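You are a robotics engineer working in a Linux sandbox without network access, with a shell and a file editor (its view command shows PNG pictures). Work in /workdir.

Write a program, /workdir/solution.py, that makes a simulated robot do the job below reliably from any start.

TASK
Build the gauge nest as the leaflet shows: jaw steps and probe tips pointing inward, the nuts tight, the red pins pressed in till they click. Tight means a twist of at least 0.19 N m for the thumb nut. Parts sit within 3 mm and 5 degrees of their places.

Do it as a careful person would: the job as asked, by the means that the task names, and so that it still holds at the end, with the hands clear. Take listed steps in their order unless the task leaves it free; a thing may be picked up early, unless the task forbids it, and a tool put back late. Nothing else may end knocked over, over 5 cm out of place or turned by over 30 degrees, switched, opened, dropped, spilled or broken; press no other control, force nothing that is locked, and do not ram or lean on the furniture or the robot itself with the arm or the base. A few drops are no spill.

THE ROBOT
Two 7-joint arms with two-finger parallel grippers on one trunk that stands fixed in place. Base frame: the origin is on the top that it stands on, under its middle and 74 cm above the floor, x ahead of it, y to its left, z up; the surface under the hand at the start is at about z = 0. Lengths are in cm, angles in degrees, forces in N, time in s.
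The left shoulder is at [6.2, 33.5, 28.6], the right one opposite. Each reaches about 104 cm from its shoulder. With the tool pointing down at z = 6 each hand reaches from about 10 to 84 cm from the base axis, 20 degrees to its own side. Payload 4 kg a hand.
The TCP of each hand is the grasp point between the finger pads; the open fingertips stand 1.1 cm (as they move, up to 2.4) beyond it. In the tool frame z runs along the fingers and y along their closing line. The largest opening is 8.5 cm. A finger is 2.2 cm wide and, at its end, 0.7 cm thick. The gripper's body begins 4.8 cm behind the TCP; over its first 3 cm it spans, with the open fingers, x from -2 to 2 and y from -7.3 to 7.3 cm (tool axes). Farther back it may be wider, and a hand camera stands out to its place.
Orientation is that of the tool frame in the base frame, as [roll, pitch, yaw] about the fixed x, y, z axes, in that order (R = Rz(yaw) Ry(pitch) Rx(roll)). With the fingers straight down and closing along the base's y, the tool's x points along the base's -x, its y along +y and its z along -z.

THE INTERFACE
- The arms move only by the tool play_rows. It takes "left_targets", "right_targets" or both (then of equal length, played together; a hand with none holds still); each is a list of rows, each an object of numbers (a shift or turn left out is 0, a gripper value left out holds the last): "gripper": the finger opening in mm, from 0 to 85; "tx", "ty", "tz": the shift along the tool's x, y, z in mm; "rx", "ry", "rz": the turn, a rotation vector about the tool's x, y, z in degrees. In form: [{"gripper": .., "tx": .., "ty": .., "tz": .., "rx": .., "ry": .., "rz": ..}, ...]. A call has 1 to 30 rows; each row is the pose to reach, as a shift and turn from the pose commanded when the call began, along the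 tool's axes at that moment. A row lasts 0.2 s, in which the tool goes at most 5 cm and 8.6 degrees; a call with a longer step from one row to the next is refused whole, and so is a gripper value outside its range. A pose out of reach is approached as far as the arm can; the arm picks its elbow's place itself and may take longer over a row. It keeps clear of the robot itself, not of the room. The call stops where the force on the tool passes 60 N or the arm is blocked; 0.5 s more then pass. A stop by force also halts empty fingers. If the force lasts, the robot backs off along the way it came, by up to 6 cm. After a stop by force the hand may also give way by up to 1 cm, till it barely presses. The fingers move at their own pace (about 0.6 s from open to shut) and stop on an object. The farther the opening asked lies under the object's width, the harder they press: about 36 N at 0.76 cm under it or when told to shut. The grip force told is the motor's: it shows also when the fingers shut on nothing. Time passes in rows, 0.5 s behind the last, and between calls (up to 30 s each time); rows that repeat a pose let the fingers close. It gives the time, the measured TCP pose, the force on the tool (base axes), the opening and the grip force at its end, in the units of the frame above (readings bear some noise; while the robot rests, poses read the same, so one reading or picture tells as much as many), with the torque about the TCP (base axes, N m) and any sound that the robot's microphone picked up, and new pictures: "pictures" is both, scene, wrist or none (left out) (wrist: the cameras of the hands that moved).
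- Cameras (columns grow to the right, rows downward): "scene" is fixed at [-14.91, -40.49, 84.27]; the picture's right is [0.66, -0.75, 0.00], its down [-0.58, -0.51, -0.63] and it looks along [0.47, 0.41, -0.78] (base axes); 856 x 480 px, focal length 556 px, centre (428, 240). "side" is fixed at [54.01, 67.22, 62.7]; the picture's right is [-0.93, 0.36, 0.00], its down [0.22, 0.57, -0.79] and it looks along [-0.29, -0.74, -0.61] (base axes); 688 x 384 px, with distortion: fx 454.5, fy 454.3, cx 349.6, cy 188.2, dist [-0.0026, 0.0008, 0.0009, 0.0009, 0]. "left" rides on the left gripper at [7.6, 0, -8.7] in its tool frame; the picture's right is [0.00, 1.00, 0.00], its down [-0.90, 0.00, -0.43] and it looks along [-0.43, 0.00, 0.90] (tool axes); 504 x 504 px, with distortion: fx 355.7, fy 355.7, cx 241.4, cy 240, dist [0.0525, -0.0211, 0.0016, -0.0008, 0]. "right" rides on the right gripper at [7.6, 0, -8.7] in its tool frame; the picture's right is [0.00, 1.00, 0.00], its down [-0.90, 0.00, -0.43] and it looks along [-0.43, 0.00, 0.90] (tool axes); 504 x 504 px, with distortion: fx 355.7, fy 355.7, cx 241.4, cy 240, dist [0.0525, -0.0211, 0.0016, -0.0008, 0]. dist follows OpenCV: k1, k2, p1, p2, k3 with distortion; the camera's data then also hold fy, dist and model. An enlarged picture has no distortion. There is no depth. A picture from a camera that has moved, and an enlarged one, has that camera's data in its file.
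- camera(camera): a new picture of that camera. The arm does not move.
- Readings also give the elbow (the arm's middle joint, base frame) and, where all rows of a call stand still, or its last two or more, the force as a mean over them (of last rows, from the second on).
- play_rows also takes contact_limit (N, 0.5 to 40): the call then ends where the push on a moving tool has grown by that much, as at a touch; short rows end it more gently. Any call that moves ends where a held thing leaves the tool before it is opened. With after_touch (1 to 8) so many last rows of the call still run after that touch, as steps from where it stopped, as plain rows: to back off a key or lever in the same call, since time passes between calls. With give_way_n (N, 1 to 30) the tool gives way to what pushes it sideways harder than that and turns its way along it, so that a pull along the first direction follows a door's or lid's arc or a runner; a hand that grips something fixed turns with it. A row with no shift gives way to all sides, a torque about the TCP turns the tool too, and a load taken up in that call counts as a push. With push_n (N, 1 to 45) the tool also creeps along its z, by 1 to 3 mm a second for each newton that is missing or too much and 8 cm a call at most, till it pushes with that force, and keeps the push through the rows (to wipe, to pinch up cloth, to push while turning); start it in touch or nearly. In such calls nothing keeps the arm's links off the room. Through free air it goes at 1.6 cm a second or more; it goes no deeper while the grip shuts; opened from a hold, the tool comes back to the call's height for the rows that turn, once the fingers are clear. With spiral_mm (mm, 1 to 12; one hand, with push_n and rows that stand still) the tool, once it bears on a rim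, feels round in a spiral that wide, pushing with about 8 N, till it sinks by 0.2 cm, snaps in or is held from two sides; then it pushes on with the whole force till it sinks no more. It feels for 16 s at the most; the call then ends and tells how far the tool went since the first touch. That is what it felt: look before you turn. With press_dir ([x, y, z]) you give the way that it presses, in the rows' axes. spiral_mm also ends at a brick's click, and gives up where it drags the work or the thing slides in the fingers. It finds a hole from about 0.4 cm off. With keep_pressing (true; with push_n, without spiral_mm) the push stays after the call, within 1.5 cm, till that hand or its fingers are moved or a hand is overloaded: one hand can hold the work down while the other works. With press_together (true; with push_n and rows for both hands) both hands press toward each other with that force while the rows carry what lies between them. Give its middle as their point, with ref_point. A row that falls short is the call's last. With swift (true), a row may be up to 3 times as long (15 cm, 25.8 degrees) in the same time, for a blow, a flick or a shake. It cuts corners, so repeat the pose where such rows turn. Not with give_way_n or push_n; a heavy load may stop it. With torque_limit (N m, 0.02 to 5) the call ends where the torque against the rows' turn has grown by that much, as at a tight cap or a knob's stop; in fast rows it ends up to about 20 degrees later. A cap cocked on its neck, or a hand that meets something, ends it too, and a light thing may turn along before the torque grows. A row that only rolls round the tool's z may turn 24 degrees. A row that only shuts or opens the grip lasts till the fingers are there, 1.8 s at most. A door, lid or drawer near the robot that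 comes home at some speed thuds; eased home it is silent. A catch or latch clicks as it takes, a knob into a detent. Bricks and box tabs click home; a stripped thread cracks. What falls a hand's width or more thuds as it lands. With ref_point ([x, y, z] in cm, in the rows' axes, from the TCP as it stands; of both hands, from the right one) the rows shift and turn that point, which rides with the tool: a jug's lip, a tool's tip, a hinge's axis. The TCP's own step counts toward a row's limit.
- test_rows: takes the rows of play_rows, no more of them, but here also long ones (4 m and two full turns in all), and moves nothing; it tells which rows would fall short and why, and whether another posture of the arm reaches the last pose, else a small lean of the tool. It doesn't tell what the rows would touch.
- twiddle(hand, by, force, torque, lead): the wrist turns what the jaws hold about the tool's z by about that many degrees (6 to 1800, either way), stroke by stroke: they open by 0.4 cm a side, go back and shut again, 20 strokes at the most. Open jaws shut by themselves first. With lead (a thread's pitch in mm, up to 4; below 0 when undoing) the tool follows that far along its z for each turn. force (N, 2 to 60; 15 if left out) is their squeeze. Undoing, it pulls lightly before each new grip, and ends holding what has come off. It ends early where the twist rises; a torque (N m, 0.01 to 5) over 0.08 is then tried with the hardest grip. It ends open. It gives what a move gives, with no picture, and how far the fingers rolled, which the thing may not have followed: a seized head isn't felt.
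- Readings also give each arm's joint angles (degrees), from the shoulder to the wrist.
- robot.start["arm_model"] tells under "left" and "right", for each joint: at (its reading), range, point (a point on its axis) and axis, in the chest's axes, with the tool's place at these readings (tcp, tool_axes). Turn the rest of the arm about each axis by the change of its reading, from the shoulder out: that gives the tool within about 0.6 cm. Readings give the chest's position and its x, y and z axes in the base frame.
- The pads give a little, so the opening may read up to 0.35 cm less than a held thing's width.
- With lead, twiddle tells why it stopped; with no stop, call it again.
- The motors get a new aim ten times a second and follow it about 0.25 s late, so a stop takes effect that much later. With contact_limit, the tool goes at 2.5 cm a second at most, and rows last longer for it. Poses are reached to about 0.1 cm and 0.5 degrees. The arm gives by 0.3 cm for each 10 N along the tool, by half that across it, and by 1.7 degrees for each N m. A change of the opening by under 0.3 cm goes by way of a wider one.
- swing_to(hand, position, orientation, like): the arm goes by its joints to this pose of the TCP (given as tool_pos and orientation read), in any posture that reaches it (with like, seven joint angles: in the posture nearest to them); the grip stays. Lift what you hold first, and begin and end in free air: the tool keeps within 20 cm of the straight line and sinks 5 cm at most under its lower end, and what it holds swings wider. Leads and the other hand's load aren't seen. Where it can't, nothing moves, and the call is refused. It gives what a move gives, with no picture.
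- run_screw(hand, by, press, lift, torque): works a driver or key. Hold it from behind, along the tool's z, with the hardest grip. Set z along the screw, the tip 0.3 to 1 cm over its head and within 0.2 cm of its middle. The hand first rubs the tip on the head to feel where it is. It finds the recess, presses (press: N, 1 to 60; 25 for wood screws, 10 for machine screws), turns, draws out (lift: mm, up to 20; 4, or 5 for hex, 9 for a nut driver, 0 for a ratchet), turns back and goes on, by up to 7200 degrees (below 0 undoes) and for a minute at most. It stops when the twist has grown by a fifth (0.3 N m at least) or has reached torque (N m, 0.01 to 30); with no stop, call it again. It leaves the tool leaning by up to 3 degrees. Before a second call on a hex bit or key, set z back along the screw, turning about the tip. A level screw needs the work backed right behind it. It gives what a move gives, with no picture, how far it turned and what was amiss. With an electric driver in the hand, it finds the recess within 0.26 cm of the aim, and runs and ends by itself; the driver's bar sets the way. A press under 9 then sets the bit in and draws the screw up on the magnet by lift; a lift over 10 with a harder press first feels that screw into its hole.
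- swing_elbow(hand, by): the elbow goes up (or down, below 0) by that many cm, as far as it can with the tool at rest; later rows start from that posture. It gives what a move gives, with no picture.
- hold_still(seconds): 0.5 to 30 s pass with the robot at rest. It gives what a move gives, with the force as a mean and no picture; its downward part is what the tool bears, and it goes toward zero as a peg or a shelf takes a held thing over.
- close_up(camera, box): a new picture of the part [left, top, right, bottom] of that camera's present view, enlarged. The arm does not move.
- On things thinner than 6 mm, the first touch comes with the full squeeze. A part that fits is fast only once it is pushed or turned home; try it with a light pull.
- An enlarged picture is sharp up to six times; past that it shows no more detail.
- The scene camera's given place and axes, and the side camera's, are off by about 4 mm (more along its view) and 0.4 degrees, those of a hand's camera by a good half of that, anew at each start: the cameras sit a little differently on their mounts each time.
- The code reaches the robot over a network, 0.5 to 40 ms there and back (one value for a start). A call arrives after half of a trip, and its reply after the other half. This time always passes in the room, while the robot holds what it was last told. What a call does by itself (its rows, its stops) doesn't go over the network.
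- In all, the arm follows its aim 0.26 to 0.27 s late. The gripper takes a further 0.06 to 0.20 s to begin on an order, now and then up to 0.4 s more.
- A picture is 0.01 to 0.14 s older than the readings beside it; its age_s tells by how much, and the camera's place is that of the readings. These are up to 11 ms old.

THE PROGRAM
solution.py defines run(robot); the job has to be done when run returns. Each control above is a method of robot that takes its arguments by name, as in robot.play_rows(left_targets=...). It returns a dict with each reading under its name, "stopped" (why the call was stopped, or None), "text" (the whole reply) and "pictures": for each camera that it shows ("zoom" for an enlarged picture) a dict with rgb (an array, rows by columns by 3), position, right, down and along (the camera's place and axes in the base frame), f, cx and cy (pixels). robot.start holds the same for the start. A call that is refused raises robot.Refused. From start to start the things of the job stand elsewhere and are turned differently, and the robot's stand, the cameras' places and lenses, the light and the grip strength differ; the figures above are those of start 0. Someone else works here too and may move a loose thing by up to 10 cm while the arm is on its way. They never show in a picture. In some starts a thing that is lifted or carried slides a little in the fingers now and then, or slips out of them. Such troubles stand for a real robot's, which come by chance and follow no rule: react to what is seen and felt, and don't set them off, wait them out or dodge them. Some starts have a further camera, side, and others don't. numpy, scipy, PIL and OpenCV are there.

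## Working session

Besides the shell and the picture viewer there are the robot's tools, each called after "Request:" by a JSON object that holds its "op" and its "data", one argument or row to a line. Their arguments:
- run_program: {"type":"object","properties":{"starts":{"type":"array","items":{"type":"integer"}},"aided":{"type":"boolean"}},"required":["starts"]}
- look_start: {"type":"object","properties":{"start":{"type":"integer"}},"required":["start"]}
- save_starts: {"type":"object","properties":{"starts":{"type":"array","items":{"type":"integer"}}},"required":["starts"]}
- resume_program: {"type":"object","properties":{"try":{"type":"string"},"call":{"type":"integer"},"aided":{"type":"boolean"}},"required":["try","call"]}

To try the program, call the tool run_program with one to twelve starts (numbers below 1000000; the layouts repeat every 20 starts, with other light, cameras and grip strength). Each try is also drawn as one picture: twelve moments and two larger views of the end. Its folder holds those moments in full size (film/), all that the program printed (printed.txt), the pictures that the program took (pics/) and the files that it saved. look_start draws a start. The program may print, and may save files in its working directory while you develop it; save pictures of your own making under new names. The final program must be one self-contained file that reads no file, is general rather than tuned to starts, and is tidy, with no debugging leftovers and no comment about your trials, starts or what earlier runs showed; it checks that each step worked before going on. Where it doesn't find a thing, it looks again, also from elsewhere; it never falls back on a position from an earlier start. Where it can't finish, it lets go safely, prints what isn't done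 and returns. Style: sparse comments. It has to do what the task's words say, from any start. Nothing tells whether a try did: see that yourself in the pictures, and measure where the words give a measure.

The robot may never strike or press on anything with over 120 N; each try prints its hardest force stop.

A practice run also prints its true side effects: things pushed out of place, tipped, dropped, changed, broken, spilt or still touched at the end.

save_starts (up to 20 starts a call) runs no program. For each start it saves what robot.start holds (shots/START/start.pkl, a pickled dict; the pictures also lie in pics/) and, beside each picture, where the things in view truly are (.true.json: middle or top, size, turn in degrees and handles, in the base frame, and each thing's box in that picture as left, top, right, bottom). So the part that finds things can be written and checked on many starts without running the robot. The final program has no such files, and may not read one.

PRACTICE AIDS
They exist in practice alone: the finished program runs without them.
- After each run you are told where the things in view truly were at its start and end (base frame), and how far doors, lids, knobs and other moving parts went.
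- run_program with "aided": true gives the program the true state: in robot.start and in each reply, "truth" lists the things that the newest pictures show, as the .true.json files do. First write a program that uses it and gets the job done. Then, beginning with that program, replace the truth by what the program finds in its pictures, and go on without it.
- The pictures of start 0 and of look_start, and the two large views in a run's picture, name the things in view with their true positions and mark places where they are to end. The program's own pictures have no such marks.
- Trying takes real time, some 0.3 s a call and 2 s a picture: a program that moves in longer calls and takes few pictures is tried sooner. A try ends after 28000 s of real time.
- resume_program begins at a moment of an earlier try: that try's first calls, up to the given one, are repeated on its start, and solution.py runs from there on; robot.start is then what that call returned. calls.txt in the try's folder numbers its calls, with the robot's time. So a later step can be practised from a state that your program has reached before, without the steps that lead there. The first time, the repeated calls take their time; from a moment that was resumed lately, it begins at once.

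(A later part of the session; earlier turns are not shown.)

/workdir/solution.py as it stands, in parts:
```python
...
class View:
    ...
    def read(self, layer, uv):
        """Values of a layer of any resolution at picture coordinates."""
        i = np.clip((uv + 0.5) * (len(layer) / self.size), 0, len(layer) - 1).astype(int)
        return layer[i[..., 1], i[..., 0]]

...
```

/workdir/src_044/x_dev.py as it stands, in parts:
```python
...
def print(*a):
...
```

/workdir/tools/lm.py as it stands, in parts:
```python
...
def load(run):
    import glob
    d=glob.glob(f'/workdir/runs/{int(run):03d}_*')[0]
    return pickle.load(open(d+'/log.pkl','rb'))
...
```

View /workdir/runs/044_start23004/film.png

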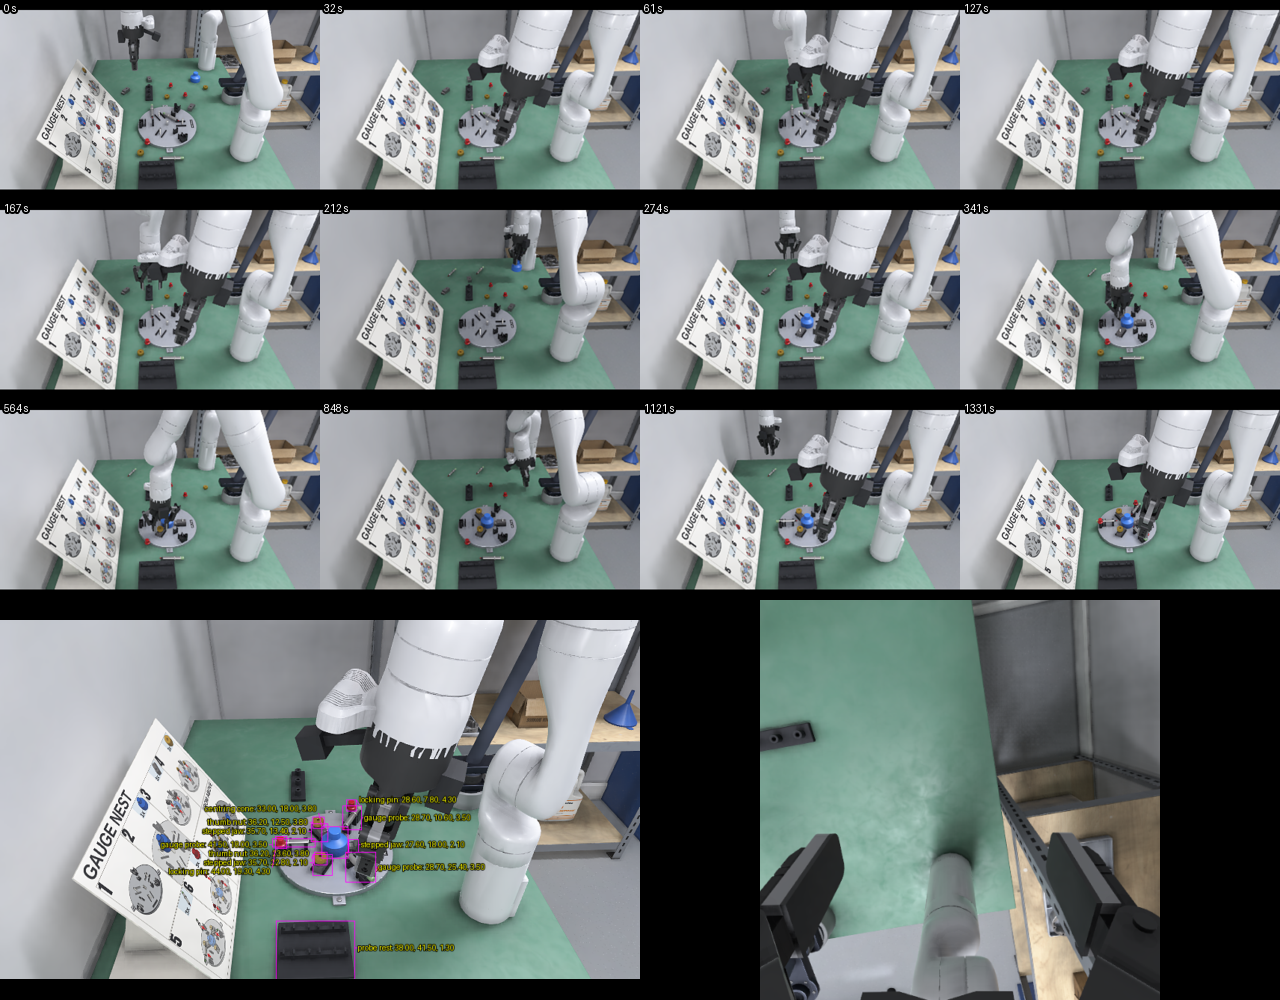

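View /workdir/v/end044.png

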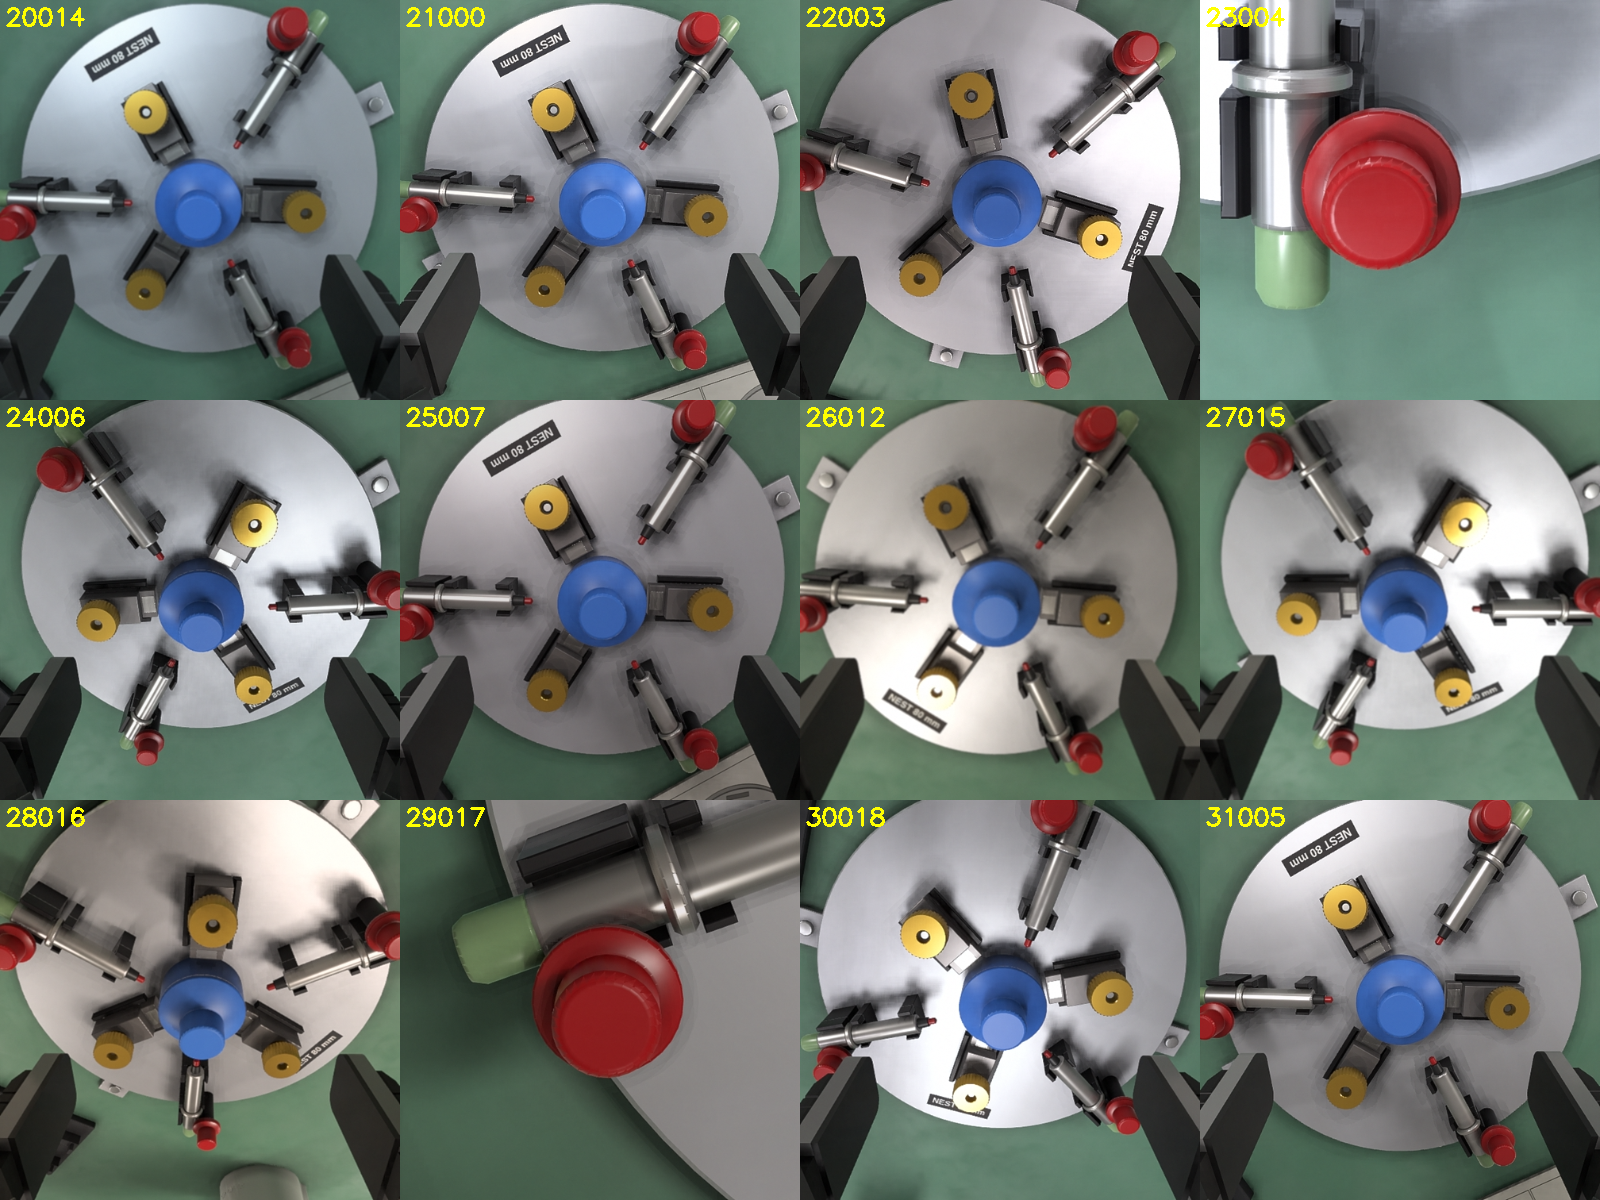

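View /workdir/v/end23004.png

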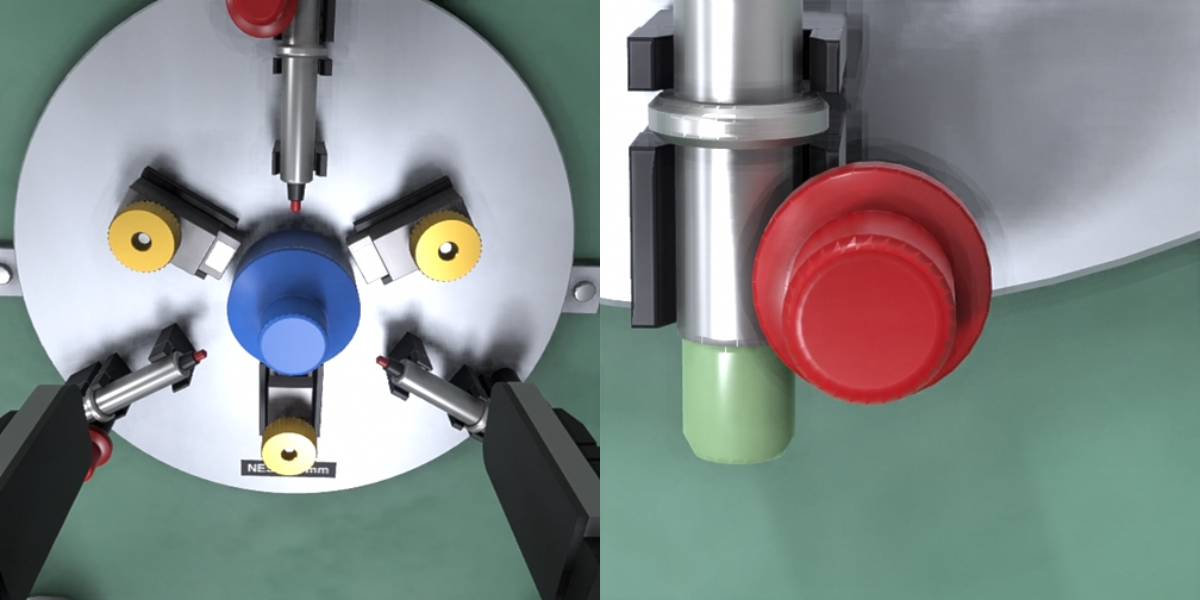

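```bash
cd /workdir && python - <<'E'
import glob,json,numpy as np
f=sorted(glob.glob('runs/044_start23004/pics/*_zoom.json'),key=lambda p:int(p.split('/')[-1].split('_')[0]))
for p in f[-5:]:
    j=json.load(open(p)); o,a,r,d=(np.array(j[k]) for k in('position','along','right','down'))
    q=np.array([26.4,26.9,4.3])-o
    print(p.split('/')[-1],'camera',o,'seat of pin 2 at px',np.round([j['cx']+j['f']*(q@r)/(q@a),j['cy']+j['f']*(q@d)/(q@a)]),'f',round(j['f']))
E
```

```text
443_zoom.json camera [35.33 -4.18 14.02] seat of pin 2 at px [14894. 10592.] f 1409
450_zoom.json camera [35.88 27.35 16.81] seat of pin 2 at px [256. 116.] f 1162
459_zoom.json camera [36.   27.36 20.73] seat of pin 2 at px [252. 238.] f 1705
462_zoom.json camera [43.2  18.31 23.83] seat of pin 2 at px [ 79. 374.] f 463
464_zoom.json camera [30.71 11.81 23.85] seat of pin 2 at px [ -958. -1428.] f 1795
```

```bash
cd /workdir && cmp solution.py tools/final_044.py && echo identical && wc -l solution.py && python -c "import ast;ast.parse(open('solution.py').read());print('parses')" && grep -nE "open\(|pickle|np\.load|imread|imwrite|truth" solution.py | head
```

```text
identical
2009 solution.py
parses
```

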